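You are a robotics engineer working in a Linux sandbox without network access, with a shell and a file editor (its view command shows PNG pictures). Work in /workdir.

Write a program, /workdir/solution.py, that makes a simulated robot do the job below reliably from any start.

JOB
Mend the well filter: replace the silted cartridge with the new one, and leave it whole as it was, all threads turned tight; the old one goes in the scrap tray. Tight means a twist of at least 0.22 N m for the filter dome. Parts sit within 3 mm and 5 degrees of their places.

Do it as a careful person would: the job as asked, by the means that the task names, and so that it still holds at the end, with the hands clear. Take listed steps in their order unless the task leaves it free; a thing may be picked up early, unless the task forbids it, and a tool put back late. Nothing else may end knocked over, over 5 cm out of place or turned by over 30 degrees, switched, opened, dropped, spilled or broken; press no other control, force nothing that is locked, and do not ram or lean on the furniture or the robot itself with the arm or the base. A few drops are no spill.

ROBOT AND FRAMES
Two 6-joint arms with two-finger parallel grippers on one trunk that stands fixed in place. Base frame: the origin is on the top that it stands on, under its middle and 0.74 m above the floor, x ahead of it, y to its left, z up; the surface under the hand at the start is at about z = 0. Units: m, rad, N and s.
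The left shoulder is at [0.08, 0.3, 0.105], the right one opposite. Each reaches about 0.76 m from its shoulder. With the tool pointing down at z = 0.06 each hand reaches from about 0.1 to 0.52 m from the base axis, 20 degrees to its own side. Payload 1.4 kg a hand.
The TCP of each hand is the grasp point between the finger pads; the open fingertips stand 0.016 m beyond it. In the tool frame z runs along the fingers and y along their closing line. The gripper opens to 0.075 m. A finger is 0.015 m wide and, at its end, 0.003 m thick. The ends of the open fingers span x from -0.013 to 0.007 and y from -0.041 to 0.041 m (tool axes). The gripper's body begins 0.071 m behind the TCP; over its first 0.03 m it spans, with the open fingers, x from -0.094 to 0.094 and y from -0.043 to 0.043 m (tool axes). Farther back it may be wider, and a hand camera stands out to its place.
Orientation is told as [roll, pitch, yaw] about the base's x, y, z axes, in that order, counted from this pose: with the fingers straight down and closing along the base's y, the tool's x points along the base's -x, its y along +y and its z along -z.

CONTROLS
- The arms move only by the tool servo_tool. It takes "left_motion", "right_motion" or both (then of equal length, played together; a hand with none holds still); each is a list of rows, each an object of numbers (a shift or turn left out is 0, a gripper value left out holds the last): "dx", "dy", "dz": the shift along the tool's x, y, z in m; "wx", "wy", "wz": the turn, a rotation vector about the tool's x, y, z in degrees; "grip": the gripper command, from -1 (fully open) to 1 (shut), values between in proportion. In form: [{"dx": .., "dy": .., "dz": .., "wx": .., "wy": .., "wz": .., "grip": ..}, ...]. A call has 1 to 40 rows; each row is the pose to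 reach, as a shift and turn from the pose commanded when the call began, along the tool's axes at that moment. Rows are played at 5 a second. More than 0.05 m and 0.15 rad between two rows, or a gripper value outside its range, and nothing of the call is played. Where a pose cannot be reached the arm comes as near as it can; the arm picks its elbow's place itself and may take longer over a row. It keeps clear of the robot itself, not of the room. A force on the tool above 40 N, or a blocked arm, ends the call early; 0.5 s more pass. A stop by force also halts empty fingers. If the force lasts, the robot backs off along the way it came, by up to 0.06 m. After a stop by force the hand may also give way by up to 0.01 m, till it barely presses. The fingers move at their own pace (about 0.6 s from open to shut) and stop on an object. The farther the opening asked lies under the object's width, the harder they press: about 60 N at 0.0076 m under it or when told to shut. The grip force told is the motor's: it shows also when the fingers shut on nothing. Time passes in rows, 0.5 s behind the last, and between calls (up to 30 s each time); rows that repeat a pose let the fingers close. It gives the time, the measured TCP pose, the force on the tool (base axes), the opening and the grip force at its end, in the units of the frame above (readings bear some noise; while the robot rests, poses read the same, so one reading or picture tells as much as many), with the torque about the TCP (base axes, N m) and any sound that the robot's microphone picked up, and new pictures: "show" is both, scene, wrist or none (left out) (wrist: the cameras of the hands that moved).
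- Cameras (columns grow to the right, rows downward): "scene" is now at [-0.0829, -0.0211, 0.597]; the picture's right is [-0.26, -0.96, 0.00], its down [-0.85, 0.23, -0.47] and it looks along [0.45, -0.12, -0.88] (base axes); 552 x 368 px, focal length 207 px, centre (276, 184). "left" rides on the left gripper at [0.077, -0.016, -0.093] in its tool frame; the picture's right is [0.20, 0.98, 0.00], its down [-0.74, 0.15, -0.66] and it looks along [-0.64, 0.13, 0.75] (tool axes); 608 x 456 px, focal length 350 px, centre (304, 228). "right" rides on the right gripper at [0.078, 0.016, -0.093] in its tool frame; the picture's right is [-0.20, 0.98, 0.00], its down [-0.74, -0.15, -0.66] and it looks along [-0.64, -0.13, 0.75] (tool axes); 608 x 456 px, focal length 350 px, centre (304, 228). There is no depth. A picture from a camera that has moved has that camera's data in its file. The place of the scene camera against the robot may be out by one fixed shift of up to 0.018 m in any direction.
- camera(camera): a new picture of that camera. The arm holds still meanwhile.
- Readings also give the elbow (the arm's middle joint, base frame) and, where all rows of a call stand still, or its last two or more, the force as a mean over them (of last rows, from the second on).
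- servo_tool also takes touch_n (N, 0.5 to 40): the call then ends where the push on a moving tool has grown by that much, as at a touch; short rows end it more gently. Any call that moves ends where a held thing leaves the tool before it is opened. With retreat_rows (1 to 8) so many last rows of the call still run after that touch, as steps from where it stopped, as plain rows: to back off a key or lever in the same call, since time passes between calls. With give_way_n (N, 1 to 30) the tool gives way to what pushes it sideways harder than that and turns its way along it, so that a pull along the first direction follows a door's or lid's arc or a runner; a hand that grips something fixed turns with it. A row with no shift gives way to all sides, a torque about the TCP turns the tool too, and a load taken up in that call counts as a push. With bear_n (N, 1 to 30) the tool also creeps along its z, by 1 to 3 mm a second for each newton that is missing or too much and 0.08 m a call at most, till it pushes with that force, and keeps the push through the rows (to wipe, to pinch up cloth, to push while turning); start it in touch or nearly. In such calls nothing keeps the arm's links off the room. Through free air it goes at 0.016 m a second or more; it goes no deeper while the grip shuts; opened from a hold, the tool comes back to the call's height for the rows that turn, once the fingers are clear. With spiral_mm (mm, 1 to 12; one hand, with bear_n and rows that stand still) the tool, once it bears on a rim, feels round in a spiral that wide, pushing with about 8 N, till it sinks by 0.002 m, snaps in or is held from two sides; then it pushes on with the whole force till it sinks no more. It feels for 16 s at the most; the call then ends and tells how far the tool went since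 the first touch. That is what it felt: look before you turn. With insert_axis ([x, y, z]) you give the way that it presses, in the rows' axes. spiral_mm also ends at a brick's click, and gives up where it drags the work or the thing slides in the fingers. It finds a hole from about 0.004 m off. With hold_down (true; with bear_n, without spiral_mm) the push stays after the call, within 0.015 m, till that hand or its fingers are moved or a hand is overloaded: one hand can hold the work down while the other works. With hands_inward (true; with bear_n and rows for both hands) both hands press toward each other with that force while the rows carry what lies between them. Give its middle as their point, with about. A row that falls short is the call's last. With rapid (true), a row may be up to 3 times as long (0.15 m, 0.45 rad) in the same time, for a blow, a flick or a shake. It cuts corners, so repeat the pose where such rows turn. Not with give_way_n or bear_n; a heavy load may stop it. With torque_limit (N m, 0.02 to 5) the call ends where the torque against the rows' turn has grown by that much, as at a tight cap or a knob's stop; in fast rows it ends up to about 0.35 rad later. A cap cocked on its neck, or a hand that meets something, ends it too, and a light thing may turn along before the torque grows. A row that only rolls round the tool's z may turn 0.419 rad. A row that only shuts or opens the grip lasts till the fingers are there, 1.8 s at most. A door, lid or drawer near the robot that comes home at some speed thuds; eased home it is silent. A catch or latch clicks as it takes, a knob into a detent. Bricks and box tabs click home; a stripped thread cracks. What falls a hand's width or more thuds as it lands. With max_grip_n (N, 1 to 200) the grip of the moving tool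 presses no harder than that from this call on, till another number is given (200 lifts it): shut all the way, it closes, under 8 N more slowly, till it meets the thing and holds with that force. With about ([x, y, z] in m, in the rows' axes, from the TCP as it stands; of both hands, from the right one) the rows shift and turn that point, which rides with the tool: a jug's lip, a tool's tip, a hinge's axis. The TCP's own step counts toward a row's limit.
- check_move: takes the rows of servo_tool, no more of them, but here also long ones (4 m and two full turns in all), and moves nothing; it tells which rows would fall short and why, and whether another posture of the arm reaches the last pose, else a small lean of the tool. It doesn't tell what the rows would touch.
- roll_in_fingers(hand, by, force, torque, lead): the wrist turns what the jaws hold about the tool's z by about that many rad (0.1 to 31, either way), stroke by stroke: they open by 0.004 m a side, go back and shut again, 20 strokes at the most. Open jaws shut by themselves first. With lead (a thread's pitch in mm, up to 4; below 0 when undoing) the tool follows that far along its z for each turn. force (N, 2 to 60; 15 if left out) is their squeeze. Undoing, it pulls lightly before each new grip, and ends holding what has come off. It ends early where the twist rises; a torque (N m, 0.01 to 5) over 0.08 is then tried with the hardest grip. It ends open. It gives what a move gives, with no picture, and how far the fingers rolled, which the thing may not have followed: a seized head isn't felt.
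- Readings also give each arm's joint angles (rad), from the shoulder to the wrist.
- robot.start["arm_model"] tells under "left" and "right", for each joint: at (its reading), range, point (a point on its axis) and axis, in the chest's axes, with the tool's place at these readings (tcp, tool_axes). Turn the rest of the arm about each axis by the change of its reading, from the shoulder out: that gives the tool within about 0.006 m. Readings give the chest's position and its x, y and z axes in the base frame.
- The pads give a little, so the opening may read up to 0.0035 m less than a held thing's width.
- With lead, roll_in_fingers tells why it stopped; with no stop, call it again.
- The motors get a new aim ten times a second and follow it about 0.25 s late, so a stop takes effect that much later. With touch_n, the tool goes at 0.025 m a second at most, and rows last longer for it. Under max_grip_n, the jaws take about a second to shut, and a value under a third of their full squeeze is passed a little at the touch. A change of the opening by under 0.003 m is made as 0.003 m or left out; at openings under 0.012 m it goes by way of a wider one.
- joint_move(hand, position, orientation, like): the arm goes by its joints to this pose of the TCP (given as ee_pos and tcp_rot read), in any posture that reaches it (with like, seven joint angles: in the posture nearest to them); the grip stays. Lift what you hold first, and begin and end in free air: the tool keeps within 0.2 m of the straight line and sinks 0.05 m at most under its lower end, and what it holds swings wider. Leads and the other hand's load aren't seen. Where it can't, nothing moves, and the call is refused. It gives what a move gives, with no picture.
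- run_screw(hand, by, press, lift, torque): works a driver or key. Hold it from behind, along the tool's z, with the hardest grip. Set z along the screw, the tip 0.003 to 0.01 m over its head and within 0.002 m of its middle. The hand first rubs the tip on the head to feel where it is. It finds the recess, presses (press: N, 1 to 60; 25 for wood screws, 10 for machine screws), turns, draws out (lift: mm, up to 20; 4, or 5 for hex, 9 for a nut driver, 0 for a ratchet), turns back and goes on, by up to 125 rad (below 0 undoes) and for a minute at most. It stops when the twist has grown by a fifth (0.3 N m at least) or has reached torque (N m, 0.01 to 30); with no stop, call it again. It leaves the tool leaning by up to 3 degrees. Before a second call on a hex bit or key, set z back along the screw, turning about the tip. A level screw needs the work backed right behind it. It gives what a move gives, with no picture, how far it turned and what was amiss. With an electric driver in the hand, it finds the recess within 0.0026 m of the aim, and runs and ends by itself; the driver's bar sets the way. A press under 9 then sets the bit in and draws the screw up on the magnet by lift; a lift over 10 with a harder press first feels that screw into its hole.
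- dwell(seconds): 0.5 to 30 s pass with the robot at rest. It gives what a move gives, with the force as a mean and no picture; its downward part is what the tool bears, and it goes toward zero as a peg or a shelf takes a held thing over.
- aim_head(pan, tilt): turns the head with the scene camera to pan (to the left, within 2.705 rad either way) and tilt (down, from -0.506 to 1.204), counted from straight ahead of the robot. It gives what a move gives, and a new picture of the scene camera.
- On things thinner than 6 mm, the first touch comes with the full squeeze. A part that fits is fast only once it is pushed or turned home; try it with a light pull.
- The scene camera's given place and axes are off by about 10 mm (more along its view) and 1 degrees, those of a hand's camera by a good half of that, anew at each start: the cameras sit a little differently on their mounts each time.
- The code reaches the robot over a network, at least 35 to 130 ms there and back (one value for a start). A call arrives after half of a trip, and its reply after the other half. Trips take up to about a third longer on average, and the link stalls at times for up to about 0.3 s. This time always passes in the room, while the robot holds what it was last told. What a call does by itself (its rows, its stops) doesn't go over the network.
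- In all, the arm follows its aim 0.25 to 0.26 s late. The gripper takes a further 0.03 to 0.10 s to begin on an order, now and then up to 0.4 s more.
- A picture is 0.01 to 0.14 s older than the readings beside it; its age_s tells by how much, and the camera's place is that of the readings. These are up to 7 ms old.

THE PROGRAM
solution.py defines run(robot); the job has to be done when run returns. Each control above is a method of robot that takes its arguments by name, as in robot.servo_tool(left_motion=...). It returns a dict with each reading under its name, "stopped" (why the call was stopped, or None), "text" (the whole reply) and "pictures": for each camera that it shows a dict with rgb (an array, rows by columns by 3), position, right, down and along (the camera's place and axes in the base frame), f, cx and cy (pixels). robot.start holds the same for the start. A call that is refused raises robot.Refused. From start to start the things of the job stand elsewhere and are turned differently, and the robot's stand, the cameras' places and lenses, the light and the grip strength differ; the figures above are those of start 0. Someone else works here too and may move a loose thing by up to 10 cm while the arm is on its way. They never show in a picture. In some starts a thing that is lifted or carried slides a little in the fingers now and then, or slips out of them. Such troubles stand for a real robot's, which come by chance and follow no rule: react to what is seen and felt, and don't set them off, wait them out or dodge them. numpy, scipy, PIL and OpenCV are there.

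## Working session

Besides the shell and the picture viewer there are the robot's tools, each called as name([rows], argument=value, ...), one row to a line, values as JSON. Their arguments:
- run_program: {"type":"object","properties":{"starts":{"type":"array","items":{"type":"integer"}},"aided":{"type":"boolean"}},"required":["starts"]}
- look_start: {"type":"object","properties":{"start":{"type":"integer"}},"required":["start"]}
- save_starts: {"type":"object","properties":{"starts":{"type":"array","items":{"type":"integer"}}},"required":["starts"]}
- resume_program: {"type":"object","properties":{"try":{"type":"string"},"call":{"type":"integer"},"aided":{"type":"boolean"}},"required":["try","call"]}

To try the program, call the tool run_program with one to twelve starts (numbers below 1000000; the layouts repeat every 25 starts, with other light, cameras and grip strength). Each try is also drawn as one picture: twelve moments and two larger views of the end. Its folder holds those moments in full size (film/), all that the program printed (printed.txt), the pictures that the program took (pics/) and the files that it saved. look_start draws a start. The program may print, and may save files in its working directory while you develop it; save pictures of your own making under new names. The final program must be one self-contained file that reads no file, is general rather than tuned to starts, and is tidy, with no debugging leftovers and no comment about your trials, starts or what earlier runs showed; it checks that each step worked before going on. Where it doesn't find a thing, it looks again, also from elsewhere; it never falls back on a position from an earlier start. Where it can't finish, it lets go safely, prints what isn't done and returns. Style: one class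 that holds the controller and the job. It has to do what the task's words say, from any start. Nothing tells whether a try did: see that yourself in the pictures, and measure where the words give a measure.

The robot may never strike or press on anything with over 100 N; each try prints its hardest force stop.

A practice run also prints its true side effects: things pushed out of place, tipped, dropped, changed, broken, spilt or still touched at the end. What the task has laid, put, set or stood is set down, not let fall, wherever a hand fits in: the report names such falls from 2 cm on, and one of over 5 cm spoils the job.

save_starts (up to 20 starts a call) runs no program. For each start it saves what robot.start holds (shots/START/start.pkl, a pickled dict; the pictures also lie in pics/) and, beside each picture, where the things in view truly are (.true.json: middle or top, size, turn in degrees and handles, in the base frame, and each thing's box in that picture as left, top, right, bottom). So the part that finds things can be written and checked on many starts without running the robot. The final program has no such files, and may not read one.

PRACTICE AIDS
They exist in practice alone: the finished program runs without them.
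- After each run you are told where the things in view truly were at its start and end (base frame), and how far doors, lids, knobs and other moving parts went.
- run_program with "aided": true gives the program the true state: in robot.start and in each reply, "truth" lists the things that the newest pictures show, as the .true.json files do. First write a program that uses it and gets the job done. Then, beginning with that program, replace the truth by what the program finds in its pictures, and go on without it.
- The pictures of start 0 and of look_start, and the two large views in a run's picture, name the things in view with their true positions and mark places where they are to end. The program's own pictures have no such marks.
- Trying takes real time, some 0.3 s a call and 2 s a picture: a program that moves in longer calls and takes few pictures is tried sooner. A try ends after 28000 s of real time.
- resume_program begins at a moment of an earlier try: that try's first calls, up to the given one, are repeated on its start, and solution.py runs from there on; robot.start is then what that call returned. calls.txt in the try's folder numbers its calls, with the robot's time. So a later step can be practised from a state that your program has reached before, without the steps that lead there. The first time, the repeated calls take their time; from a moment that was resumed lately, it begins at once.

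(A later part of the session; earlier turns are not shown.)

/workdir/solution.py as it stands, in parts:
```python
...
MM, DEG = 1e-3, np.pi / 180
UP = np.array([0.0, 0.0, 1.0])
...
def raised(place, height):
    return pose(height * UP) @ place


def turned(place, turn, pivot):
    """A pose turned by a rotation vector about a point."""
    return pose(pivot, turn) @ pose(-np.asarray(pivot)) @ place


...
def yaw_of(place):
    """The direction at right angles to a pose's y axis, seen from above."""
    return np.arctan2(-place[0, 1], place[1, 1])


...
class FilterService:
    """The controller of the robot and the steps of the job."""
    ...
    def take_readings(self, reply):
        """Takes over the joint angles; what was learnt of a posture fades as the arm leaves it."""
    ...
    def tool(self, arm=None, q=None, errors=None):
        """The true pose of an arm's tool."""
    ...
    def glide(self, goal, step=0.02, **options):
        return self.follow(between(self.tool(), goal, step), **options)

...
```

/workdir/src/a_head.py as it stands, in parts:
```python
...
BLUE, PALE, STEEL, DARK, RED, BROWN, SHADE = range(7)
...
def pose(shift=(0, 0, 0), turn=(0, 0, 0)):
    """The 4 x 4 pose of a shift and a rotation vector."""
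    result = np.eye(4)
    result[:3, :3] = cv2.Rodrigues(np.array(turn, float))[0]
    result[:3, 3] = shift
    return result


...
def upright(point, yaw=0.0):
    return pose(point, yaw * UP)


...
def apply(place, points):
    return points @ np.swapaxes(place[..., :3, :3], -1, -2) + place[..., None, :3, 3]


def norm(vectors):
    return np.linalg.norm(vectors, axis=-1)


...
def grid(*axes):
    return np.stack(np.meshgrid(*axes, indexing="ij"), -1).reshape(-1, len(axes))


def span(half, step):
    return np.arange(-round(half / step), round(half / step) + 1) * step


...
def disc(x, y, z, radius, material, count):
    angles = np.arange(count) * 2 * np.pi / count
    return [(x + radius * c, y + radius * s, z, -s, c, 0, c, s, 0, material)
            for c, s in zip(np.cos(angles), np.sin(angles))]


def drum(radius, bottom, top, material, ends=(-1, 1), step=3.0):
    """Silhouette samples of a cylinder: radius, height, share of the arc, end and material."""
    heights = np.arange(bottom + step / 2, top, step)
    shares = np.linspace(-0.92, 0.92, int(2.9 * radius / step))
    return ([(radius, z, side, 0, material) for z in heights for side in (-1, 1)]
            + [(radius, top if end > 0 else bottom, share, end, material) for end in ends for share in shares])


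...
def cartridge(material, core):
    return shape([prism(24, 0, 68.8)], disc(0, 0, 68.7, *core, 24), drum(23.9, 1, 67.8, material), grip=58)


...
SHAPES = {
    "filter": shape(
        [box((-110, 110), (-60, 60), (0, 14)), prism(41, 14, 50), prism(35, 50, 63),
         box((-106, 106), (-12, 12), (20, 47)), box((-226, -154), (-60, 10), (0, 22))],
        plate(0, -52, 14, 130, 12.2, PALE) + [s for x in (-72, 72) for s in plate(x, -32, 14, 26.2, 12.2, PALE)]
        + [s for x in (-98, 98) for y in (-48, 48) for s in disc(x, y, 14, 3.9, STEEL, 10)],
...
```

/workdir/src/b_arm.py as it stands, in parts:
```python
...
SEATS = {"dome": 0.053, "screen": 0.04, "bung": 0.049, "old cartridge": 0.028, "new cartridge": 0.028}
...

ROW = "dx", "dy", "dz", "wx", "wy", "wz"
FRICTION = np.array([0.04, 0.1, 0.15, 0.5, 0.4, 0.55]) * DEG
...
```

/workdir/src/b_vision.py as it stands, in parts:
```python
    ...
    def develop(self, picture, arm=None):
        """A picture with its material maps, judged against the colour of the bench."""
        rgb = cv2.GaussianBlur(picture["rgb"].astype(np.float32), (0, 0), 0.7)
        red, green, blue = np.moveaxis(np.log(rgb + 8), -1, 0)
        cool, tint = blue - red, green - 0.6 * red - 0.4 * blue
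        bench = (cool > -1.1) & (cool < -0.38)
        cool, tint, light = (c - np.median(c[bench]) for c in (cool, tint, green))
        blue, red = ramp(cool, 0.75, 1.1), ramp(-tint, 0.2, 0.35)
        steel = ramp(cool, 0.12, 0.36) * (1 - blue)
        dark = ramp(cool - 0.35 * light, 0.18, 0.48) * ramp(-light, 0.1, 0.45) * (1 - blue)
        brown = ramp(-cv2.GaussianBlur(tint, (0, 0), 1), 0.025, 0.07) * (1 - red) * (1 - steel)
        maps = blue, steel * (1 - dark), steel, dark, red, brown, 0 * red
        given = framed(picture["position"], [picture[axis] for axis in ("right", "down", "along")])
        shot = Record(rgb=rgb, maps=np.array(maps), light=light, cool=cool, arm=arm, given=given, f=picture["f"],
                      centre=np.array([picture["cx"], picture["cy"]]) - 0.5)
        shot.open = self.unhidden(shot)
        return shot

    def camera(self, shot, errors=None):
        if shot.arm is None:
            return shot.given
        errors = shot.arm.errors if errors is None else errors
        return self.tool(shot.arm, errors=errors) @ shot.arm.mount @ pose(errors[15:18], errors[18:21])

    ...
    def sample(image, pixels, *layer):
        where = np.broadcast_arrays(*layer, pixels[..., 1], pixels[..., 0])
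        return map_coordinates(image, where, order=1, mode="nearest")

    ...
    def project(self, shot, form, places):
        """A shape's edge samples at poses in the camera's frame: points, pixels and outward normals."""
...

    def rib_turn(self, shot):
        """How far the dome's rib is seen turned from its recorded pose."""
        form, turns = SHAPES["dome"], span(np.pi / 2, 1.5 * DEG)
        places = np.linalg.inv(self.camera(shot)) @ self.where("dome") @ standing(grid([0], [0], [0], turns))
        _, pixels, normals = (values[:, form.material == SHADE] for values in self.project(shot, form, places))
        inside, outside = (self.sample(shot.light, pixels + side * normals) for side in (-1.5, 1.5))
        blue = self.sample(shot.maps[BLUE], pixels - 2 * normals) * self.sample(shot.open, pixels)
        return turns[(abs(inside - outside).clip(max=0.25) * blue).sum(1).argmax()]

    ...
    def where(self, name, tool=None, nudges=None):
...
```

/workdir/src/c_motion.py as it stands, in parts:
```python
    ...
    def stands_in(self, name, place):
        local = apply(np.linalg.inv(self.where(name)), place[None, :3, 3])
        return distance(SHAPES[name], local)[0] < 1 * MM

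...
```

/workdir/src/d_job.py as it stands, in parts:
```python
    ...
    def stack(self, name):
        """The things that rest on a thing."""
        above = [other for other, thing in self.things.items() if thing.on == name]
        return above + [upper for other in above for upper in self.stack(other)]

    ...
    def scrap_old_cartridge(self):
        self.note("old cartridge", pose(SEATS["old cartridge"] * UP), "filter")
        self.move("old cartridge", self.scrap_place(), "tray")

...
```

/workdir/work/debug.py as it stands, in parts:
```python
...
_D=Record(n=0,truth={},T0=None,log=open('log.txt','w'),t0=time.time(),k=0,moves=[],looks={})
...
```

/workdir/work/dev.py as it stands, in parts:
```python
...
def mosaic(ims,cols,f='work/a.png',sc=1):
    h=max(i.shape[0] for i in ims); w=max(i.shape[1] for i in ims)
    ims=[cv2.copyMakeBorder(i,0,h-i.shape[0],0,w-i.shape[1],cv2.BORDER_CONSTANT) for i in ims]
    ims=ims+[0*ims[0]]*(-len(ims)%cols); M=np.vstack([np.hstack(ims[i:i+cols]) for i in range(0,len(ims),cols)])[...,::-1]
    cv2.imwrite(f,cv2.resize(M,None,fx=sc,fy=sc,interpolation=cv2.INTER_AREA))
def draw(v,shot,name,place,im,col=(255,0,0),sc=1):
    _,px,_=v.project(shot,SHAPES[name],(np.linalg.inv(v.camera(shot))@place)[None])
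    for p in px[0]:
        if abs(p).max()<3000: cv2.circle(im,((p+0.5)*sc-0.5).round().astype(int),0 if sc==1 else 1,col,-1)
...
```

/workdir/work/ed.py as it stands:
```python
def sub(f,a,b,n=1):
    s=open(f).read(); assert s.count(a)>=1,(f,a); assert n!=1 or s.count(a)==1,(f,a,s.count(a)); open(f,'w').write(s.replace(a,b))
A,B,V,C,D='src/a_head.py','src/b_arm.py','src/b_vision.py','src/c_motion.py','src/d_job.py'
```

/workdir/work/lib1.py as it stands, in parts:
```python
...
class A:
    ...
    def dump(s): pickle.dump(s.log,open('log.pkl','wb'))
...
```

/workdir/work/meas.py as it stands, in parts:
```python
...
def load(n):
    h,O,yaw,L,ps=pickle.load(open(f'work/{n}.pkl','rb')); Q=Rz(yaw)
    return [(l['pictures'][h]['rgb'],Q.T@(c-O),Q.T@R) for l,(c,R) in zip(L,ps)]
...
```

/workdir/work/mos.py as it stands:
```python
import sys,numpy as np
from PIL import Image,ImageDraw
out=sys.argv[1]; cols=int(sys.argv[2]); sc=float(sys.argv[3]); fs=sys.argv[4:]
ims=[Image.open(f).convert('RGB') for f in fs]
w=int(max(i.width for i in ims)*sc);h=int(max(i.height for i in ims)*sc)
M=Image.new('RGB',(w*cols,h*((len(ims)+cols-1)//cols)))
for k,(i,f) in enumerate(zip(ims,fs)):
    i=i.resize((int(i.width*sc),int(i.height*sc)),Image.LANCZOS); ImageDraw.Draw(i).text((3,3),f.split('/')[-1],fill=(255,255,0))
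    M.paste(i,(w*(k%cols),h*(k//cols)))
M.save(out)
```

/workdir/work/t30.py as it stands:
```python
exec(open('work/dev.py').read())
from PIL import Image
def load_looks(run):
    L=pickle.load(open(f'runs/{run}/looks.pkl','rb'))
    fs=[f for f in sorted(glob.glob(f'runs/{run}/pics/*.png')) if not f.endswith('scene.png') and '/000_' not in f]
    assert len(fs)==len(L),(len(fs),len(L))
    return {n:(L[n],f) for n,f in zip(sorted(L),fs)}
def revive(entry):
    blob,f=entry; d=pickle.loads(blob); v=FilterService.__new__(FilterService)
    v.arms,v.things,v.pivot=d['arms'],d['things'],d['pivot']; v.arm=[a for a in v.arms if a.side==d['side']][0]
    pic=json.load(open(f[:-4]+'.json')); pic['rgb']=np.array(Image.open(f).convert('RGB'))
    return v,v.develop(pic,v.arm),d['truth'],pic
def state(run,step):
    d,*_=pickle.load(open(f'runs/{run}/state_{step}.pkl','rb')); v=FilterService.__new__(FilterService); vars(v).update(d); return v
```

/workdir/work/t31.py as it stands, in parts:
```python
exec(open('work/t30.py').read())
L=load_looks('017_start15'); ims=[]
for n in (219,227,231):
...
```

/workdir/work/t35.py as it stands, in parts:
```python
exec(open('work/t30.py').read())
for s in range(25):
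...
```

```bash
cd /workdir && sed -n '/^245 /,/^281 /p' runs/024_start31/log.txt | sed 's/  */ /g' | cut -c1-230 | grep -v fit; echo; sed -n '/^262 /,/^273 /p' runs/024_start48/log.txt | sed 's/  */ /g' | cut -c1-200
```

```text
246 t=405 r n=19 [ 0.7 -0.8 232.7] yaw 30 tilt 20.1 F [4 2 3] Mz -0.08 w 0.0123 <dome err[-0.8 0.5 -0.7] tilt 0.5/1 dyaw -0 true 75>
247 bring -> 0.513
247 LOWER dome @[ 240.2 -198.2 62. ] 0.513 [722s]
248 t=406 r n=2 [ 0.2 -0.3 225.9] yaw 29 tilt 19.8 F [3 0 2] Mz 0.06 w 0.0123 <dome err[-1.5 -0.1 -0.5] tilt 0.2/0 dyaw -0 true 75>
249 t=408 r n=4 touch_n=8 [ -0.1 -0.1 214.6] yaw 29 tilt 19.7 F [4 1 3] Mz 0.08 w 0.0123 <dome err[-0.7 0. -0.9] tilt 0.1/0 dyaw 0 true 74>
250 t=409 r n=4 touch_n=8 [ 0.7 -0.1 203.6] yaw 29 tilt 19.6 F [4 2 3] Mz 0.07 w 0.0123 <dome err[-1. -1.1 -0.8] tilt 0.2/0 dyaw 0 true 74>
251 t=411 r n=4 touch_n=8 [ 0.5 0.1 192.7] yaw 29 tilt 19.6 F [3 2 2] Mz -0.03 w 0.0123 <dome err[-0.3 -0.7 -0.7] tilt 0.0/0 dyaw 0 true 74>
252 t=412 r n=4 touch_n=8 [ -0.8 -0.5 181.7] yaw 29 tilt 19.7 F [2 1 4] Mz -0.01 w 0.0123 <dome err[-0.5 -0.3 -0.7] tilt 0.1/0 dyaw 0 true 74>
253 t=414 r n=4 touch_n=8 [ -0.2 -0.6 169.3] yaw 29 tilt 19.7 F [2 3 3] Mz -0.08 w 0.0123 <dome err[-0.9 -0.3 -0.2] tilt 0.1/0 dyaw 0 true 74>
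254 t=415 r n=4 touch_n=8 [ 0. -0.7 159.1] yaw 29 tilt 19.7 F [3 5 1] Mz -0.11 w 0.0123 <dome err[ 0.3 -0.5 -0.3] tilt 0.1/0 dyaw -1 true 75>
255 t=416 r n=2 touch_n=6 [ -0.3 -0.3 158.8] yaw 29 tilt 20.1 F [-4 -1 -3] Mz -0.01 w 0.0123 <dome err[ 0.3 0.1 -0.6] tilt 0.5/0 dyaw -1 true 75> stopped in row 2 (right hand): the force on the tool changed by as much as was asked
255 lower -> True
255 LET_GO dome @[ 240.2 -198.2 62. ] filter [740s]
256 t=418 r n=2 [ 0.4 -0.1 158.7] yaw 29 tilt 20.0 F [2 1 1] Mz -0.03 w 0.0745 <dome err[ 0.9 0.3 -0.7] tilt 0.4/0 dyaw -1 true 75>
256 ===== turn_back
257 t=419 r n=1 [ 3.3 1.9 177.9] yaw 29 tilt 20.4 F [-2 -1 -3] Mz 0.01 w 0.0745 
258 t=421 r n=8 [ -3.6 -3.2 181.1] yaw 29 tilt 3.6 F [-4 -2 -4] Mz -0.07 w 0.0745 
259 t=422 r n=2 [ 0. 1.1 168.3] yaw 29 tilt 2.0 F [-1 0 1] Mz -0.04 w 0.0745 
261 t=424 r n=3 [ 0.1 -0.3 159.5] yaw 30 tilt 0.2 F [-2 -1 1] Mz -0.05 w 0.0745 
262 t=426 r n=4 max_grip_n=200 [ -0.2 -0.1 159.2] yaw 30 tilt 0.2 F [-2 -1 1] Mz -0.07 w 0.0123 
263 t=429 r n=14 [ -2.4 -1.7 163.8] yaw 76 tilt 6.5 F [-2 -3 4] Mz -1.75 w 0.0338 stopped in row 14 (right hand): the arm was blocked; the commanded pose is now the measured one
263 twist -> 0.810
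264 t=430 r n=2 [ -1.5 -3.4 162.5] yaw 80 tilt 5.8 F [2 2 3] Mz -0.12 w 0.0747 
265 t=431 r n=1 [ -2. -3.4 172.2] yaw 80 tilt 5.9 F [-4 -2 -4] Mz -0.05 w 0.0747 
266 t=432 r n=2 [ -0.8 0.2 169.1] yaw 77 tilt 0.9 F [-3 -2 -3] Mz 0.06 w 0.0747 
268 t=435 r n=8 [ 1.4 1.4 158.7] yaw 32 tilt 0.2 F [0 1 3] Mz 0.08 w 0.0747 
269 t=436 r n=1 [ 1. 1.4 158.7] yaw 32 tilt 0.2 F [4 3 1] Mz 0.02 w 0.0747 
270 t=437 r n=1 [ -0.6 -0.9 159.4] yaw 32 tilt 0.6 F [4 3 3] Mz 0.01 w 0.0747 
271 t=439 r n=4 max_grip_n=200 [ -1.1 -1.2 159.1] yaw 31 tilt 0.6 F [0 0 0] Mz 0.01 w 0.0123 
272 t=442 r n=14 [ -3.4 -2.1 163.5] yaw 71 tilt 6.1 F [-2 -2 8] Mz -1.46 w 0.03 stopped in row 14 (right hand): the arm was blocked; the commanded pose is now the measured one
272 twist -> 0.669
273 t=444 r n=2 [ -3.1 -4.1 161.7] yaw 75 tilt 4.8 F [-2 -2 -3] Mz -0.07 w 0.075 
274 t=444 r n=1 [ -3.8 -4.4 171.5] yaw 76 tilt 4.9 F [-3 -2 -3] Mz -0.02 w 0.075 
275 t=446 r n=2 [ -0.9 0.4 169.1] yaw 72 tilt 1.4 F [-4 -2 -4] Mz 0.06 w 0.075 
277 t=448 r n=7 [ 2.4 1.8 158.2] yaw 31 tilt 0.3 F [-2 0 -1] Mz 0.06 w 0.075 
278 t=449 r n=1 [ 0.4 0.4 159. ] yaw 30 tilt 0.2 F [4 3 3] Mz 0.08 w 0.075 
279 t=451 r n=4 max_grip_n=200 [ -0.3 0.7 159. ] yaw 30 tilt 0.2 F [0 0 0] Mz 0.07 w 0.0125 
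280 t=454 r n=14 [ -3.4 -3.4 160.2] yaw 72 tilt 5.9 F [ 1 -3 2] Mz -1.66 w 0.0338 stopped in row 14 (right hand): the arm was blocked; the commanded pose is now the measured one
280 twist -> 0.719
281 t=456 r n=2 [ -3.2 -4.4 160.2] yaw 75 tilt 5.5 F [2 1 2] Mz -0.04 w 0.075 

262 fit True {'filter': 0.0, 'dome': 0.47} tool [-0. -0. -0.] moved [-0.2 -0.2 0. ] err[-0.5 -0.9 -0.4] tilt 0.3/0 dyaw -1 true 93
263 t=441 l n=19 [ -0.9 2.6 229.7] yaw -49 tilt 16.3 F [-1 3 -2] Mz 0.0 w 0.0125 <dome err[-0.1 0.1 -0.7] tilt 0.5/0 dyaw -0 true 41>
264 fit True {'filter': 0.0, 'dome': 0.51} tool [-0. 0. 0.] moved [-0.1 0. 0.1] err[-0.1 0.1 -0.6] tilt 0.4/0 dyaw -0 true 41
264 bring -> -0.835
264 LOWER dome @[240.8 100.5 62. ] -0.835 [790s]
265 t=442 l n=2 [ -0.6 0.9 223.4] yaw -47 tilt 16.4 F [ 3 -3 4] Mz -0.03 w 0.0125 <dome err[-1. 0.2 -0.9] tilt 0.1/0 dyaw -1 true 43>
266 t=444 l n=4 touch_n=8 [ -0.8 0.1 212.4] yaw -47 tilt 16.2 F [ 4 -5 3] Mz -0.02 w 0.0125 <dome err[-1.4 -0.6 -0.9] tilt 0.2/0 dyaw -1 true 43>
267 t=445 l n=4 touch_n=8 [ -0.2 1. 200.9] yaw -47 tilt 16.2 F [ 4 -5 3] Mz 0.01 w 0.0125 <dome err[ 0.3 0.3 -0.4] tilt 0.2/0 dyaw -1 true 43>
268 t=447 l n=4 touch_n=8 [ -0.8 1.3 190.1] yaw -48 tilt 16.8 F [ 4 -3 3] Mz 0.03 w 0.0125 <dome err[-0.8 -0.5 -0.2] tilt 0.5/1 dyaw -1 true 42>
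269 t=448 l n=4 touch_n=8 [ -0.4 0.9 179.3] yaw -48 tilt 16.2 F [ 2 -2 2] Mz -0.02 w 0.0125 <dome err[ 0. 0.2 -1. ] tilt 0.2/0 dyaw -0 true 42>
270 t=450 l n=4 touch_n=8 [ -0.1 0.1 167.7] yaw -48 tilt 16.1 F [ 4 -3 2] Mz -0.01 w 0.0125 <dome err[-0.7 -0.5 -0.6] tilt 0.2/0 dyaw -0 true 42>
271 t=451 l n=4 touch_n=8 [ -1. 0.4 156.8] yaw -48 tilt 16.1 F [ 4 -4 3] Mz 0.04 w 0.0125 <dome err[-0.6 -0.2 -0.5] tilt 0.2/0 dyaw -0 true 42>
272 t=452 l n=2 touch_n=6 [ -1.1 -0.1 156.3] yaw -48 tilt 16.8 F [-4 7 -3] Mz -0.06 w 0.0125 <dome err[-0.3 -1. -1. ] tilt 0.4/0 dyaw -0 true 42> stopped in row 2 (left hand): the force on the tool ch
272 lower -> True
272 LET_GO dome @[240.8 100.5 62. ] filter [813s]
273 t=454 l n=2 [ -0.6 0.6 156.5] yaw -48 tilt 16.8 F [-1 -1 1] Mz -0.01 w 0.0749 <dome err[ 0.2 -0.3 -0.8] tilt 0.4/0 dyaw -0 true 42>
```

```bash
cd /workdir && python work/mos.py work/m1.png 3 0.8 runs/024_start31/fit026[07].jpg runs/024_start31/fit0276.jpg runs/024_start48/fit0277.jpg runs/024_start27/fit026[7].jpg runs/024_start29/pics/003_scene.png
```

```text
(no output)
```

View /workdir/work/m1.png

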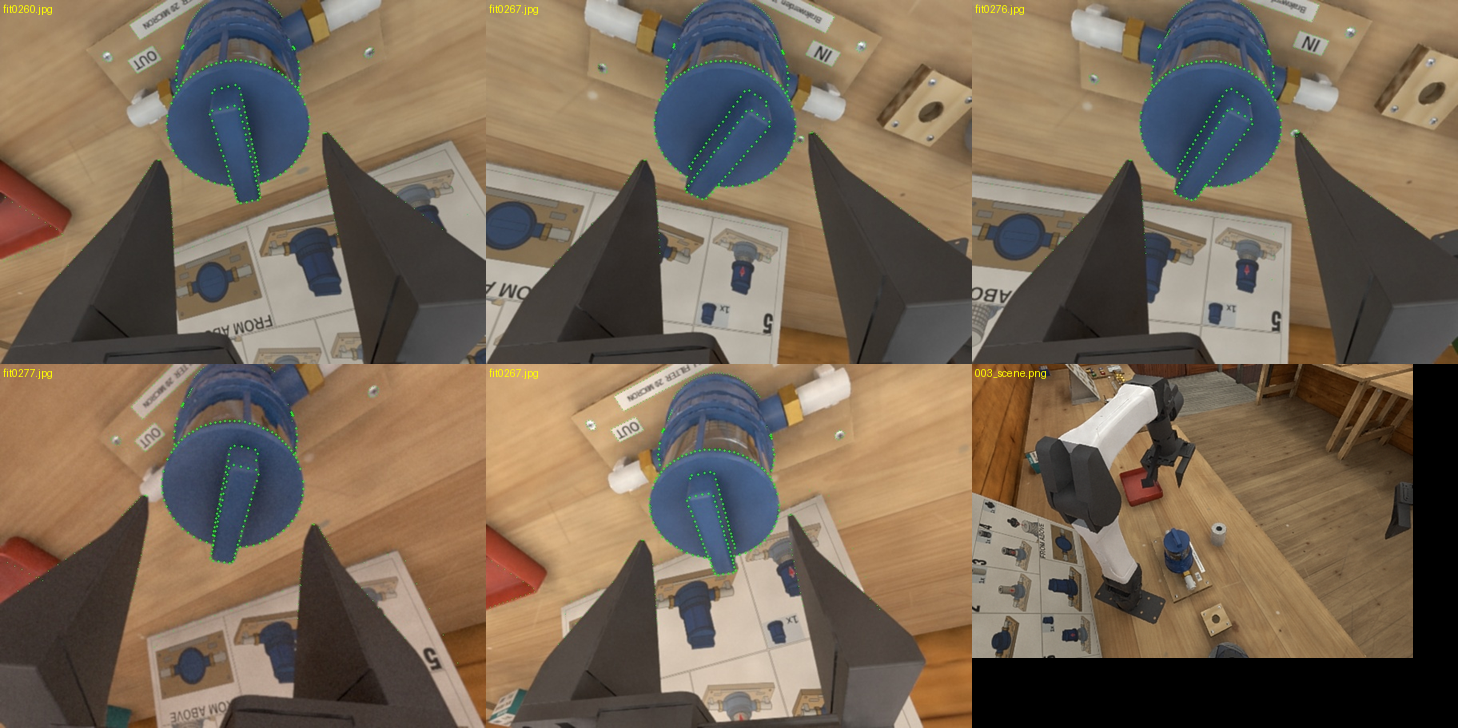

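```bash
cd /workdir && cat > work/hook_test.py <<'E'
def revive_at(robot,run,call):
    """service as it was after this call of an earlier try"""
    L=pickle.load(open(f'/workdir/runs/{run}/looks.pkl','rb')); d=pickle.loads(L[max(n for n in L if n<=call)])
    v=FilterService.__new__(FilterService); v.robot=robot; v.arms,v.things,v.pivot=d['arms'],d['things'],d['pivot']; v.overviews=[]
    v.arm=a=[a for a in v.arms if a.side==d['side']][0]; v.take_readings(robot.start); v.gaze=robot.start['head pan, tilt']
    a.aim=[m[3] for m in pickle.load(open(f'/workdir/runs/{run}/moves.pkl','rb')) if m[1]>call][0]
    _,_D.n,_D.T0,_D.truth=pickle.load(open(f'/workdir/runs/{run}/state_unscrew.pkl','rb')); _D.n=call
    return v
E
cat src/*.py work/debug.py work/hook_test.py > solution.py && cat >> solution.py <<'E'
def run(robot):
    v=revive_at(robot,'024_start31',262); h=v.arm.side
    def st(tag):
        r=v.reply; d=[t for t in r['truth'] if t['name']=='filter dome'][0]
        print(tag,f"hand z {v.tool()[2,3]*1e3:.1f} yaw {yaw_of(v.tool())/DEG:.0f} Fz {r[h+'_ft_force'][2]} Mz {r[h+'_moment'][2]} dome z {d['centre'][2]} yaw {d['yaw']} w {v.arm.width}",'STOP' if r['stopped'] else '')
    def up(dz): v.glide(raised(v.tool(),dz*MM),2*MM); st(f'up {dz}')
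    def turn(a): v.glide(turned(v.tool(),a*DEG*UP,v.pivot),torque_limit=0.25); st(f'turn {a}')
    up(2);up(2);up(3);turn(10);up(-3);up(-3);up(-2);up(-2);turn(8);turn(-3);turn(8);turn(-10);turn(15);turn(10);up(3);turn(10);up(3);turn(10)
E
echo
```

```text
(no output)
```

resume_program(try="024_start31", call=262, aided=true)

```text
start 31: the program ran to its end; ended at 445 s after 18 calls; force stops 0; side effects: wf dome is still touched; picture: runs/025_start31/film.png
truly, at the start (base frame, m): new cartridge middle [0.474, -0.278, 0.035], turned 120.0 degrees; wire screen middle [0.247, -0.177, 0.071], turned -45.0 degrees; filter dome middle [0.247, -0.177, 0.102], turned -45.0 degrees; scrap tray middle [0.537, -0.438, 0.018], turned -45.0 degrees; leaflet middle [0.486, 0.008, 0.133], turned -41.0 degrees
truly, at the end (base frame, m): wire screen middle [0.249, -0.176, 0.07], turned -45.0 degrees; sealing bung middle [0.249, -0.176, 0.106], turned -45.0 degrees; filter dome middle [0.246, -0.178, 0.116], turned 63.0 degrees; silted cartridge middle [0.496, -0.425, 0.039], turned -109.0 degrees; leaflet middle [0.486, 0.008, 0.133], turned -41.0 degrees; scrap tray middle [0.537, -0.438, 0.018], turned -45.0 degrees
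up 2 hand z 161.2 yaw 30 Fz -4.0 Mz -0.03 dome z 0.112 yaw 30.0 w 0.0123 
up 2 hand z 164.0 yaw 30 Fz -0.5 Mz -0.08 dome z 0.115 yaw 30.0 w 0.0123 
up 3 hand z 166.7 yaw 30 Fz 0.4 Mz 0.03 dome z 0.118 yaw 30.0 w 0.0123 
turn 10 hand z 166.8 yaw 40 Fz -4.2 Mz -0.05 dome z 0.118 yaw 39.0 w 0.0123 
up -3 hand z 163.3 yaw 41 Fz 2.5 Mz -0.03 dome z 0.115 yaw 40.0 w 0.0123 
up -3 hand z 160.8 yaw 41 Fz 1.4 Mz -0.08 dome z 0.112 yaw 40.0 w 0.0123 
up -2 hand z 159.3 yaw 41 Fz 5.9 Mz -0.06 dome z 0.111 yaw 41.0 w 0.0123 
up -2 hand z 158.8 yaw 41 Fz 13.0 Mz -0.01 dome z 0.111 yaw 41.0 w 0.0123 
turn 8 hand z 159.3 yaw 43 Fz 0.5 Mz -0.05 dome z 0.111 yaw 43.0 w 0.0123 STOP
turn -3 hand z 159.3 yaw 41 Fz -3.8 Mz 0.11 dome z 0.111 yaw 41.0 w 0.0123 
turn 8 hand z 159.4 yaw 43 Fz 0.7 Mz -0.08 dome z 0.111 yaw 43.0 w 0.0123 STOP
turn -10 hand z 159.5 yaw 34 Fz -2.6 Mz 0.07 dome z 0.111 yaw 34.0 w 0.0123 
turn 15 hand z 159.6 yaw 43 Fz 0.1 Mz -0.09 dome z 0.111 yaw 43.0 w 0.0123 STOP
turn 10 hand z 159.6 yaw 44 Fz -0.7 Mz -0.02 dome z 0.111 yaw 43.0 w 0.0125 STOP
up 3 hand z 161.7 yaw 43 Fz -4.6 Mz -0.03 dome z 0.113 yaw 43.0 w 0.0123 
turn 10 hand z 161.6 yaw 53 Fz 2.0 Mz -0.08 dome z 0.113 yaw 52.0 w 0.0123 
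up 3 hand z 166.5 yaw 54 Fz -4.4 Mz -0.08 dome z 0.118 yaw 53.0 w 0.0123 
turn 10 hand z 165.0 yaw 63 Fz 2.0 Mz -0.04 dome z 0.116 yaw 62.0 w 0.0123
```

```bash
cd /workdir && cat > work/t36.py <<'E'
exec(open('work/t30.py').read())
# dataset of in-hand pictures
out=[]
for run in sorted(glob.glob('runs/017_*')+glob.glob('runs/024_*')):
    run=run[5:]
    if run in('024_start38','024_start29'): continue
    L=load_looks(run); seen={}
    for n,e in L.items():
        d=pickle.loads(e[0]); held=[k for k,t in d['things'].items() if t.on=='hand']
        arm=[a for a in d['arms'] if a.side==d['side']][0]
        if held and arm.width>0.005:
            seen[held[0]]=seen.get(held[0],0)+1
            if seen[held[0]]<=(6 if held[0] in('dome','screen') else 4): out.append((run,n,held[0],e))
pickle.dump(out,open('work/held.pkl','wb'))
import collections; print(collections.Counter(o[2] for o in out))
ims=[]
for o in [o for o in out if o[2]=='old cartridge'][2::5][:12]:
    v,shot,tr,pic=revive(o[3]); im=pic['rgb'].copy(); cv2.putText(im,f"{o[0]} {o[1]}",(5,20),0,0.6,(255,255,0),2); ims.append(im)
mosaic(ims,4,sc=0.65)
E
python work/t36.py
```

```text
Counter({'screen': 80, 'dome': 69, 'old cartridge': 45, 'new cartridge': 38})
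```

View /workdir/work/a.png

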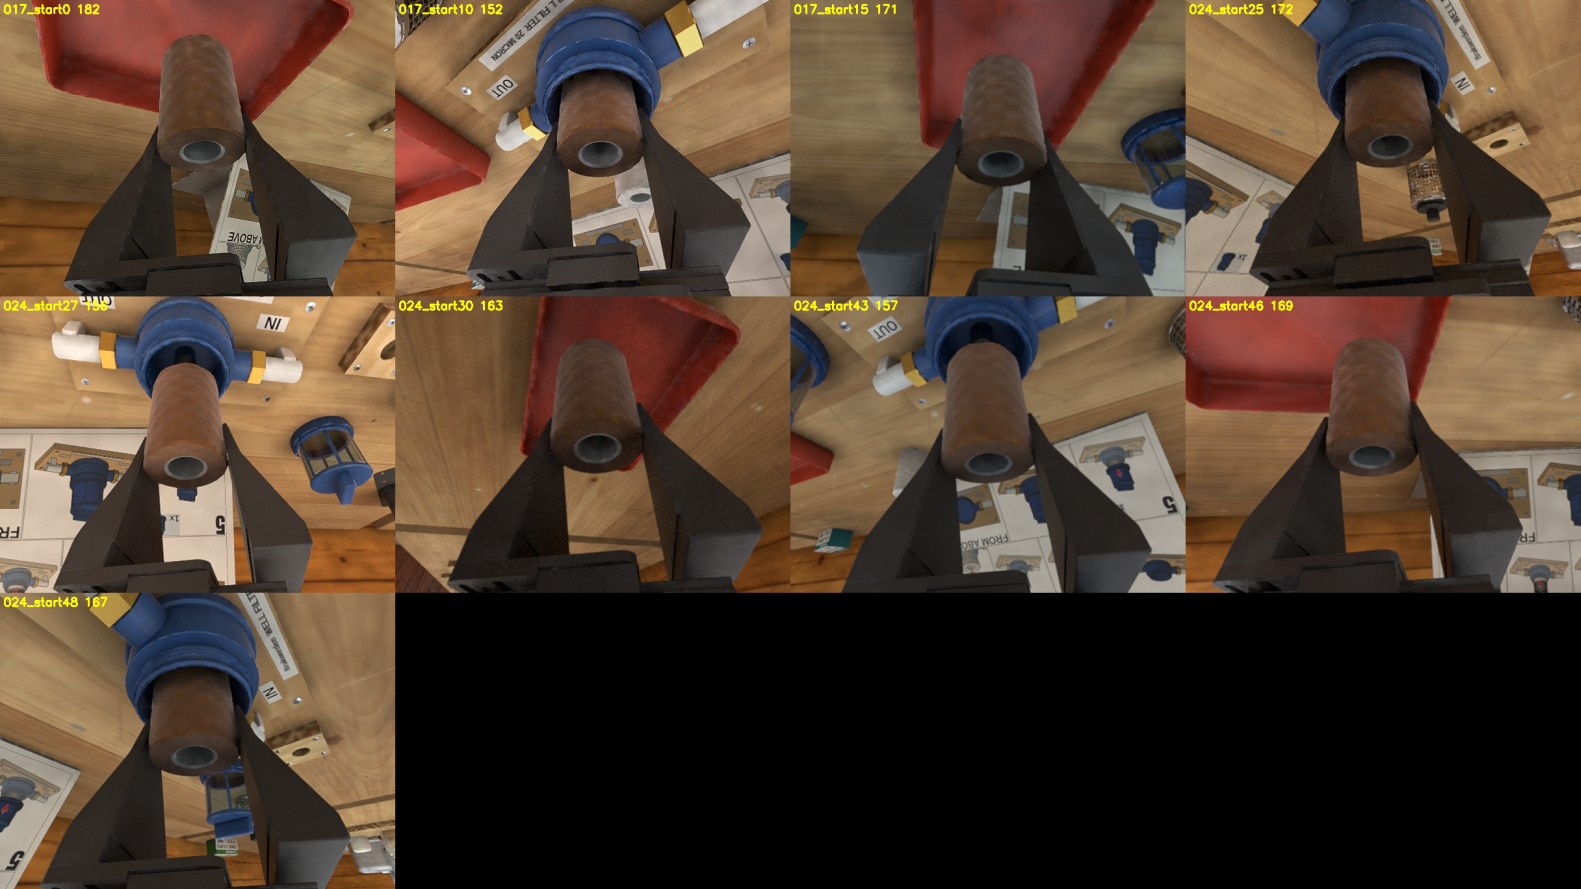

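```bash
cd /workdir && python - <<'E'
exec(open('work/ed.py').read())
sub(V,"""        shot = Record(rgb=rgb, maps=np.array(maps), light=light, cool=cool, arm=arm, given=given, f=picture["f"],
""","""        shot = Record(rgb=rgb, maps=np.array(maps), light=light, arm=arm, given=given, f=picture["f"],
""")
sub(V,"""    def rib_turn(self, shot):""","""    def agreement(self, shot, name, places, blur):
        \"\"\"For each pose, how well a picture's edges of any colour run along those of a thing and its load.\"\"\"
        down, right = np.gradient(np.log(shot.rgb + 8), axis=(0, 1))
        slopes = right + 1j * down
        grain = (slopes ** 2).sum(-1) / ((abs(slopes) ** 2).sum(-1) + FLOOR ** 2) * shot.open
        grain = np.array([cv2.GaussianBlur(part, (0, 0), blur) for part in (grain.real, grain.imag)])
        view, back, scores = np.linalg.inv(self.camera(shot)), np.linalg.inv(self.where(name)), []
        for part in (name, *self.stack(name)):
            _, pixels, normals = self.project(shot, SHAPES[part], view @ places @ back @ self.where(part))
            x, y = np.moveaxis(normals, -1, 0)
            scores.append(self.sample(grain, pixels, 0) * (x * x - y * y) + self.sample(grain, pixels, 1) * 2 * x * y)
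        return np.hstack(scores).mean(1)

    def find_in_hand(self, shot, name):
        \"\"\"Searches the ways a thing can have slid in the fingers; tells how clearly it is seen.\"\"\"
        tool, thing = self.tool(), self.things[name]
        steps = np.array([3 * MM, 0.8 * MM, 3 * MM, 4 * DEG])
        rows = grid(span(15 * MM, steps[0]), [0], span(21 * MM, steps[2]), span(20 * DEG, steps[3]))
        offsets = grid(*[[-1, 0, 1]] * 4)
        for keep, blur in (12, 4), (8, 2), (4, 1), (1, 0.7):
            places = np.array([tool @ pose(row[:3], (0, row[3], 0)) @ thing.place for row in rows])
            scores = self.agreement(shot, name, places, blur) - PEN * norm(rows[:, :3]) - PEN2 * abs(rows[:, 3])
            best = np.argsort(-scores)[:keep]
            steps = steps * [0.5, 0.8, 0.5, 0.5]
            rows = np.unique((rows[best, None] + offsets * steps).reshape(-1, 4).round(6), axis=0)
        thing.place = np.linalg.inv(tool) @ places[best[0]]
        return scores.max()

    def rib_turn(self, shot):""")
sub(B,'ROW = "dx"','FLOOR, PEN, PEN2 = 0.04, 0.0, 0.0\nROW = "dx"')
E
cat > work/t37.py <<'E'
exec(open('work/t30.py').read())
exec(' '.join(sys.argv[2:]))
H=pickle.load(open('work/held.pkl','rb')); rng=np.random.default_rng(0); MID={'dome':.0485,'screen':.0305,'old cartridge':.035,'new cartridge':.035}
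R={}; ims=[]; t0=time.time()
for run,n,name,e in H:
    if name[:3] not in sys.argv[1] or (run=='017_start15' and n>230): continue
    v,shot,tr,pic=revive(e)
    if tr[name] is None: continue
    th=v.things[name]; P0=v.where(name)
    th.place=pose(rng.uniform(-1,1,3)*[0.006,0.001,0.005],(0,rng.uniform(-8,8)*DEG,0))@th.place
    s=v.find_in_hand(shot,name); P=v.where(name); Hd=upright([0,0,0],-yaw_of(v.tool()))[:3,:3]
    c=lambda P:Hd@(apply(P,np.array([[0,0,MID[name]]]))[0]-tr[name][0])*1e3; pitch=np.degrees(np.arcsin((Hd@P[:3,2])[0]))
    R.setdefault(name,[]).append([*c(P),pitch,tr[name][1],s])
    if norm(c(P))>3.5 or abs(pitch)-tr[name][1]>3:
        print(run,n,name,c(P).round(1),'was',c(P0).round(1),round(pitch,1),tr[name][1],round(s,2))
        im=pic['rgb'].copy()
        for k in (name,*v.stack(name)): draw(v,shot,k,v.where(k),im,(0,255,0))
        cv2.putText(im,f"{run} {n}",(155,70),0,0.5,(255,255,0),1); ims.append(im[20:360,150:460])
for k,r in R.items():
    r=np.array(r); ok=r[:,4]<2; print(k,len(r),'median',np.median(r[ok,:4],0).round(1),'sd',r[ok,:4].std(0).round(1),'score',np.percentile(r[:,5],[0,10,50]).round(2))
print(time.time()-t0)
if ims: mosaic(ims[:15],5)
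E
python work/t37.py scr,old,new,dom
```

```text
017_start0 121 screen [ 2.7 -1.9 -0.5] was [-0.9 -1.6 -0.6] -3.8 0 0.39
017_start0 130 screen [ 1.3  1.7 -4.3] was [ 0.1  1.2 -0.6] -9.0 0 0.32
017_start0 182 old cartridge [-6.4  3.2  1.4] was [-7.   2.9  1.3] 0.2 0 0.63
017_start0 211 new cartridge [ -0.9   0.4 -13.9] was [-1.4  1.   0.9] 17.9 2 0.41
017_start0 218 new cartridge [ -4.1   0.1 -15.7] was [-0.9  0.8 -0.8] 18.5 1 0.37
017_start1 117 screen [ 3.7 -1.6 -1.7] was [-0.8 -1.  -0.8] -4.2 0 0.42
017_start1 150 old cartridge [ 5.6 -0.   3. ] was [-0.7  0.7 -0.2] 22.2 0 0.4
017_start1 195 new cartridge [-4.1 -0.  -7.8] was [-0.3  0.4 -0.7] 16.3 1 0.45
017_start10 101 dome [-3.7  2.   1.8] was [-3.6  2.   5.1] 0.3 1 0.42
017_start10 132 screen [ 1.9 -3.  -0.5] was [ 0.7 -2.4 -0.6] -0.6 0 0.51
017_start10 159 old cartridge [2.5 4.6 0.3] was [2.  5.4 0.8] 0.5 0 0.69
017_start10 187 new cartridge [-6.6 -1.3 -5.1] was [-0.1 -0.7 -0. ] 17.5 1 0.46
017_start10 210 screen [ 1.7 -3.4 -0.9] was [ 2.  -2.9 -0.5] -0.1 0 0.49
017_start10 237 dome [-2.9  2.9  0.5] was [-3.   2.4 -0.4] 0.7 0 0.38
017_start10 240 dome [-2.8  2.8  0.7] was [-2.   2.6  0.2] 1.0 0 0.39
017_start15 134 screen [14.4 -0.9 -5.2] was [ 0.2 -1.8 -0.8] -6.4 0 0.37
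017_start15 141 screen [ 3.3 -1.4 -1.2] was [-0.1 -1.1  0.2] -0.7 0 0.37
017_start15 143 screen [ 3.1 -1.5 -1.2] was [ 0.3 -1.4 -0.1] 0.1 1 0.44
017_start15 227 screen [3.1 2.1 1.4] was [-1.3  0.9 -1.5] -1.4 0 0.5
017_start7 97 dome [ 1.6 -2.6  2.7] was [ 2.2 -2.8  2.3] 1.3 1 0.41
017_start7 158 old cartridge [-3.2 -4.7 -2.2] was [-2.9 -5.  -2.7] -1.0 2 0.63
017_start7 189 new cartridge [-3.4  0.7  2.4] was [-1.2  1.6 -0. ] -2.5 0 0.45
024_start25 123 screen [ 8.4 -0.1 -3.2] was [-0.9  0.1 -0.8] -5.3 0 0.41
024_start25 179 old cartridge [-4.1  3.2 -0.6] was [-7.4  2.6 16. ] -4.0 4 0.76
024_start25 189 old cartridge [-4.6  1.8 -0.7] was [-5.4  1.6 15.9] 0.7 1 0.78
024_start27 99 dome [ 1.8 -2.7 -4. ] was [ 1.5 -2.6 -3.5] 0.4 0 0.43
024_start27 121 screen [ 7.9 -0.6 -2.7] was [-0.6  0.2 -0.7] -14.3 0 0.36
024_start27 211 screen [ 3.5 -1.  -1.1] was [ 1.1 -0.6 -0.5] -1.7 0 0.46
024_start30 117 screen [  0.8   1.9 -10.6] was [-1.2  0.4 -0.6] -29.8 0 0.48
024_start30 148 old cartridge [-16.2  -0.3  22.2] was [-1.6  0.1  0.3] -25.1 0 0.45
024_start31 156 old cartridge [-1.3  1.9 -2.9] was [-1.6  1.6 -2.8] 0.8 1 0.67
024_start39 92 dome [ 3.  -0.6 -1.8] was [ 0.  -0.1 -0.8] -1.5 0 0.34
024_start46 118 screen [ 4.2  0.  -1.4] was [-0.5 -0.  -0.9] -4.6 0 0.45
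024_start47 119 screen [ 3.4  0.  -1.1] was [-0.3 -0.2 -0.6] -3.4 0 0.42
024_start47 147 old cartridge [3.  0.4 0.1] was [ 0.1  1.3 -0.2] 15.9 0 0.28
024_start47 153 old cartridge [ 3.3  0.2 -3. ] was [ 1.3  1.5 -0.3] 3.8 0 0.5
024_start47 163 old cartridge [6.6 0.4 1.1] was [ 0.3  1.2 -3.1] 12.4 0 0.43
024_start47 223 screen [-1.5 -0.8  0.3] was [ 0.5 -1.4 -0.9] -7.1 1 0.39
024_start48 174 old cartridge [-4.8  0.2 -2.4] was [-5.9 -0.1 -2.6] 0.9 1 0.64
dome 69 median [ 0.1 -0.1 -0.6  0.1] sd [1.3 1.  1.  0.7] score [0.33 0.35 0.37]
screen 78 median [ 0.9 -0.5 -0.5 -1.4] sd [2.4 1.2 1.6 4. ] score [0.32 0.41 0.47]
old cartridge 45 median [-0.2  0.  -0.4  0.4] sd [3.4 1.4 3.6 5.9] score [0.28 0.46 0.64]
new cartridge 38 median [-1.1  0.1  0.4 -1.3] sd [1.4 1.1 3.2 5.3] score [0.37 0.45 0.64]
68.0080497264862
```

View /workdir/work/a.png

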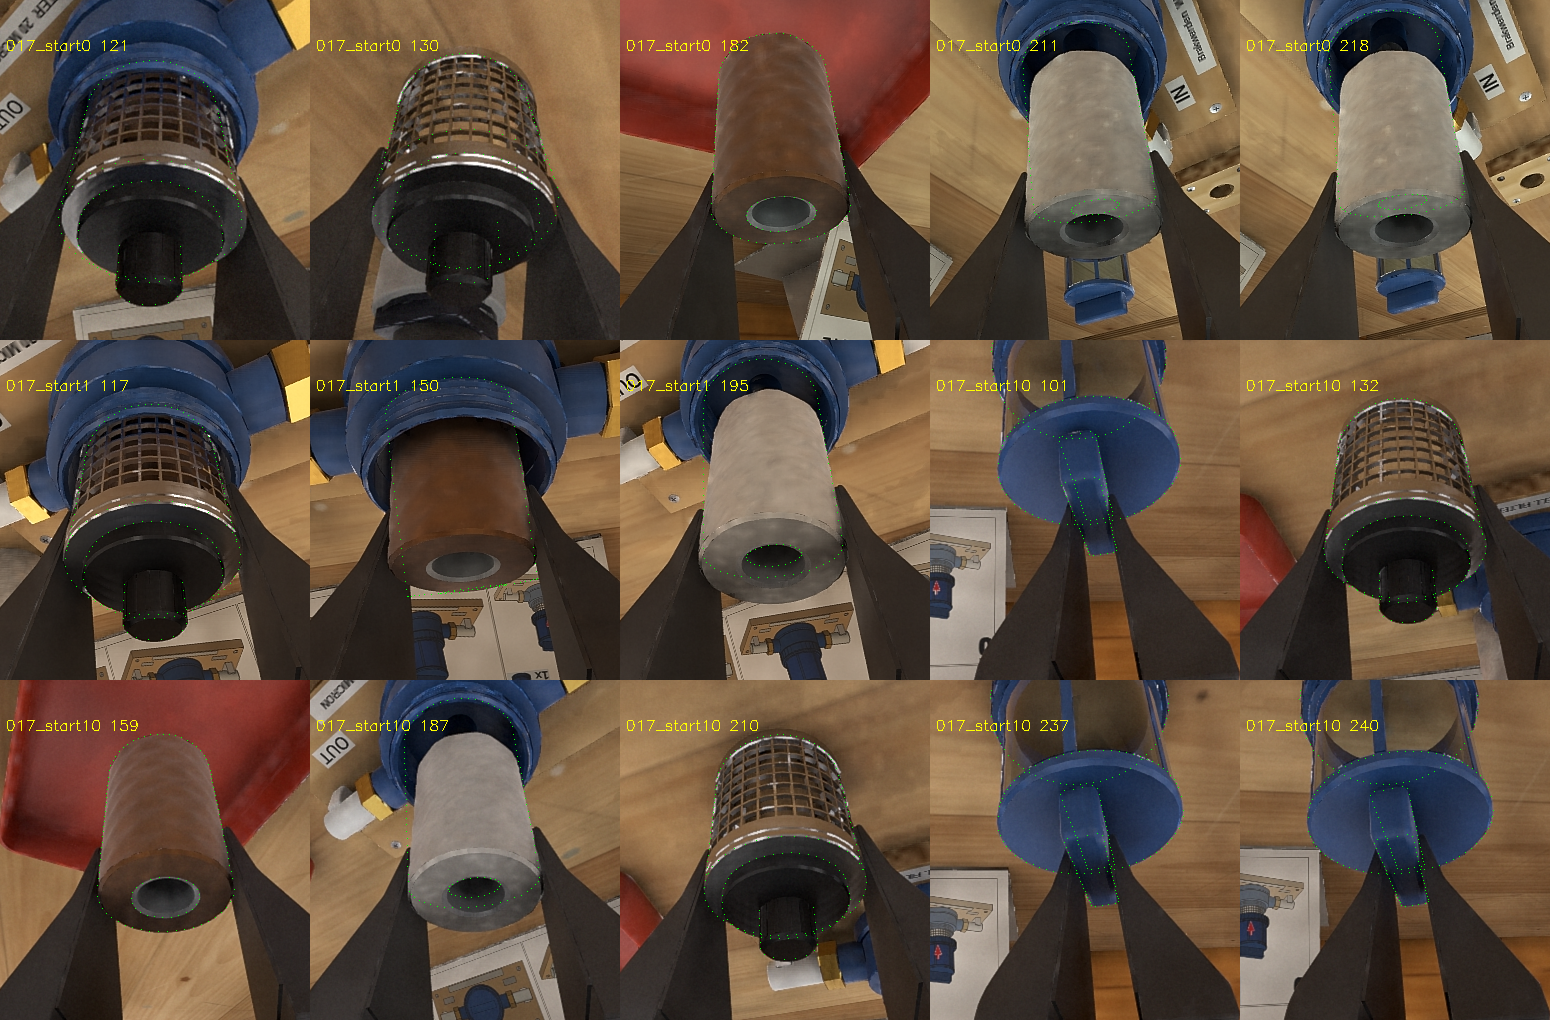

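```bash
cd /workdir && python - <<'E'
exec(open('work/ed.py').read())
sub(V,"""        grain = np.array([cv2.GaussianBlur(part, (0, 0), blur) for part in (grain.real, grain.imag)])
""","""        grain = np.array([cv2.GaussianBlur(part, (0, 0), blur) - DOG * cv2.GaussianBlur(part, (0, 0), 8)
                          for part in (grain.real, grain.imag)])
""")
sub(V,"""        steps = np.array([3 * MM, 0.8 * MM, 3 * MM, 4 * DEG])
        rows = grid(span(15 * MM, steps[0]), [0], span(21 * MM, steps[2]), span(20 * DEG, steps[3]))
""","""        steps = np.array([1.5 * MM, 0.8 * MM, 1.5 * MM, 2.5 * DEG])
        rows = grid(span(9 * MM, steps[0]), [0], span(16 * MM, steps[2]) + 9 * MM, span(15 * DEG, steps[3]))
""")
sub(V,"for keep, blur in (12, 4), (8, 2), (4, 1), (1, 0.7):","for keep, blur in (25, 2), (8, 1.2), (3, 0.7), (1, 0.7):")
sub(V,"steps = steps * [0.5, 0.8, 0.5, 0.5]","steps = steps * [0.6, 0.8, 0.6, 0.6]")
sub(B,'FLOOR, PEN, PEN2 = 0.04, 0.0, 0.0','FLOOR, PEN, PEN2, DOG = 0.04, 0.0, 0.0, 1.0')
sub(A,"disc(0, 0, 68.7, *core, 24), drum(23.9, 1, 67.8, material)","disc(0, 0, 68.7, *core, 24) + disc(0, 0, 68.2, 23.9, SHADE, 36),\n                 drum(23.9, 1, 67.8, material)")
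E
cat > work/t37.py <<'E'
exec(open('work/t30.py').read())
exec(' '.join(sys.argv[2:]))
H=pickle.load(open('work/held.pkl','rb')); rng=np.random.default_rng(0); MID={'dome':.0485,'screen':.0305,'old cartridge':.035,'new cartridge':.035}
R={}; ims=[]; t0=time.time()
for run,n,name,e in H:
    if name[:3] not in sys.argv[1] or (run=='017_start15' and n>230): continue
    v,shot,tr,pic=revive(e)
    if tr[name] is None: continue
    th=v.things[name]; P0=v.where(name)
    if v.stands_in('filter',P0) and P0[2,3]<SEATS[name]+0.02: continue
    th.place=pose(rng.uniform(-1,1,3)*[0.004,0.0005,0.003]-[0,0,0.002],(0,rng.uniform(-6,6)*DEG,0))@th.place
    s=v.find_in_hand(shot,name); P=v.where(name); Hd=upright([0,0,0],-yaw_of(v.tool()))[:3,:3]
    c=lambda P:Hd@(apply(P,np.array([[0,0,MID[name]]]))[0]-tr[name][0])*1e3; pitch=np.degrees(np.arcsin((Hd@P[:3,2])[0])); p0=np.degrees(np.arcsin((Hd@P0[:3,2])[0]))
    R.setdefault(name,[]).append([*(c(P)-c(P0)),pitch-p0,tr[name][1],s])
    if min(norm(c(P)),norm(c(P)-c(P0)))>2.5 or abs(pitch)-tr[name][1]>2.5:
        print(run,n,name,c(P).round(1),'was',c(P0).round(1),round(pitch,1),tr[name][1],round(s,2))
        im=pic['rgb'].copy()
        im=cv2.resize(im,None,fx=1.5,fy=1.5,interpolation=cv2.INTER_CUBIC)
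        for k in (name,*v.stack(name)): draw(v,shot,k,v.where(k),im,(0,255,0),1.5)
        cv2.putText(im,f"{run} {n}",(275,70),0,0.5,(255,255,0),1); ims.append(im[30:540,270:630])
for k,r in R.items():
    r=np.array(r); ok=(r[:,4]<2)&(norm(r[:,:3])<8); print(k,len(r),'median',np.median(r[ok,:4],0).round(1),'sd',r[ok,:4].std(0).round(1),'score',np.percentile(r[:,5],[0,10,50]).round(2))
print(time.time()-t0)
if ims: mosaic(ims[:8],4)
E
python work/t37.py scr,old,new,dom
```

```text
017_start0 260 screen [ 3.   1.5 -1.2] was [ 0.9  1.2 -0.5] 5.6 0 0.23
017_start10 101 dome [-3.4  1.9  1.6] was [-3.6  2.   5.1] 0.3 1 0.28
017_start15 141 screen [ 8.3 -0.8 -1.8] was [-0.1 -1.1  0.2] -5.1 0 0.21
017_start15 143 screen [ 3.4 -1.3 -1.6] was [ 0.3 -1.4 -0.1] 0.6 1 0.26
017_start15 227 screen [2.8 1.8 1.6] was [-1.3  0.9 -1.5] -1.3 0 0.31
024_start25 179 old cartridge [-4.   3.2 -0.9] was [-7.4  2.6 16. ] -3.5 4 0.46
024_start25 189 old cartridge [-4.5  1.9 -0.7] was [-5.4  1.6 15.9] 0.7 1 0.51
024_start27 211 screen [ 3.9 -1.  -1.4] was [ 1.1 -0.6 -0.5] -1.6 0 0.26
024_start27 215 screen [ 3.6 -1.5 -1.1] was [-0.3 -1.3 -0.3] -0.9 1 0.23
024_start31 209 screen [ 1.6 -2.6 -0.8] was [-1.  -1.4 -0.5] -2.0 0 0.3
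024_start31 212 screen [ 1.7 -2.  -0.6] was [-1.  -0.9  0.4] -1.6 0 0.3
024_start31 214 screen [ 0.4 -1.7 -1.9] was [-1.9 -0.7 -1.2] -1.2 0 0.28
024_start43 216 screen [ 1.9 -1.1 -0.8] was [-1.5 -0.1 -0.5] -2.6 0 0.28
024_start43 250 dome [ 1.8 -0.3 -2.4] was [-0.8  0.2 -0.7] -2.2 1 0.24
dome 54 median [ 0.2  0.  -0.2  0.1] sd [0.8 0.4 0.7 0.7] score [0.22 0.23 0.25]
screen 64 median [ 1.3 -0.3  0.  -0.9] sd [1.3 0.7 0.7 1.3] score [0.17 0.24 0.28]
old cartridge 32 median [ 0.5  0.  -0.2  0.1] sd [0.9 0.8 0.7 0.9] score [0.34 0.35 0.4 ]
new cartridge 38 median [-0.5  0.1  0.2 -0.5] sd [0.5 0.6 0.5 0.8] score [0.24 0.34 0.39]
97.42255806922913
```

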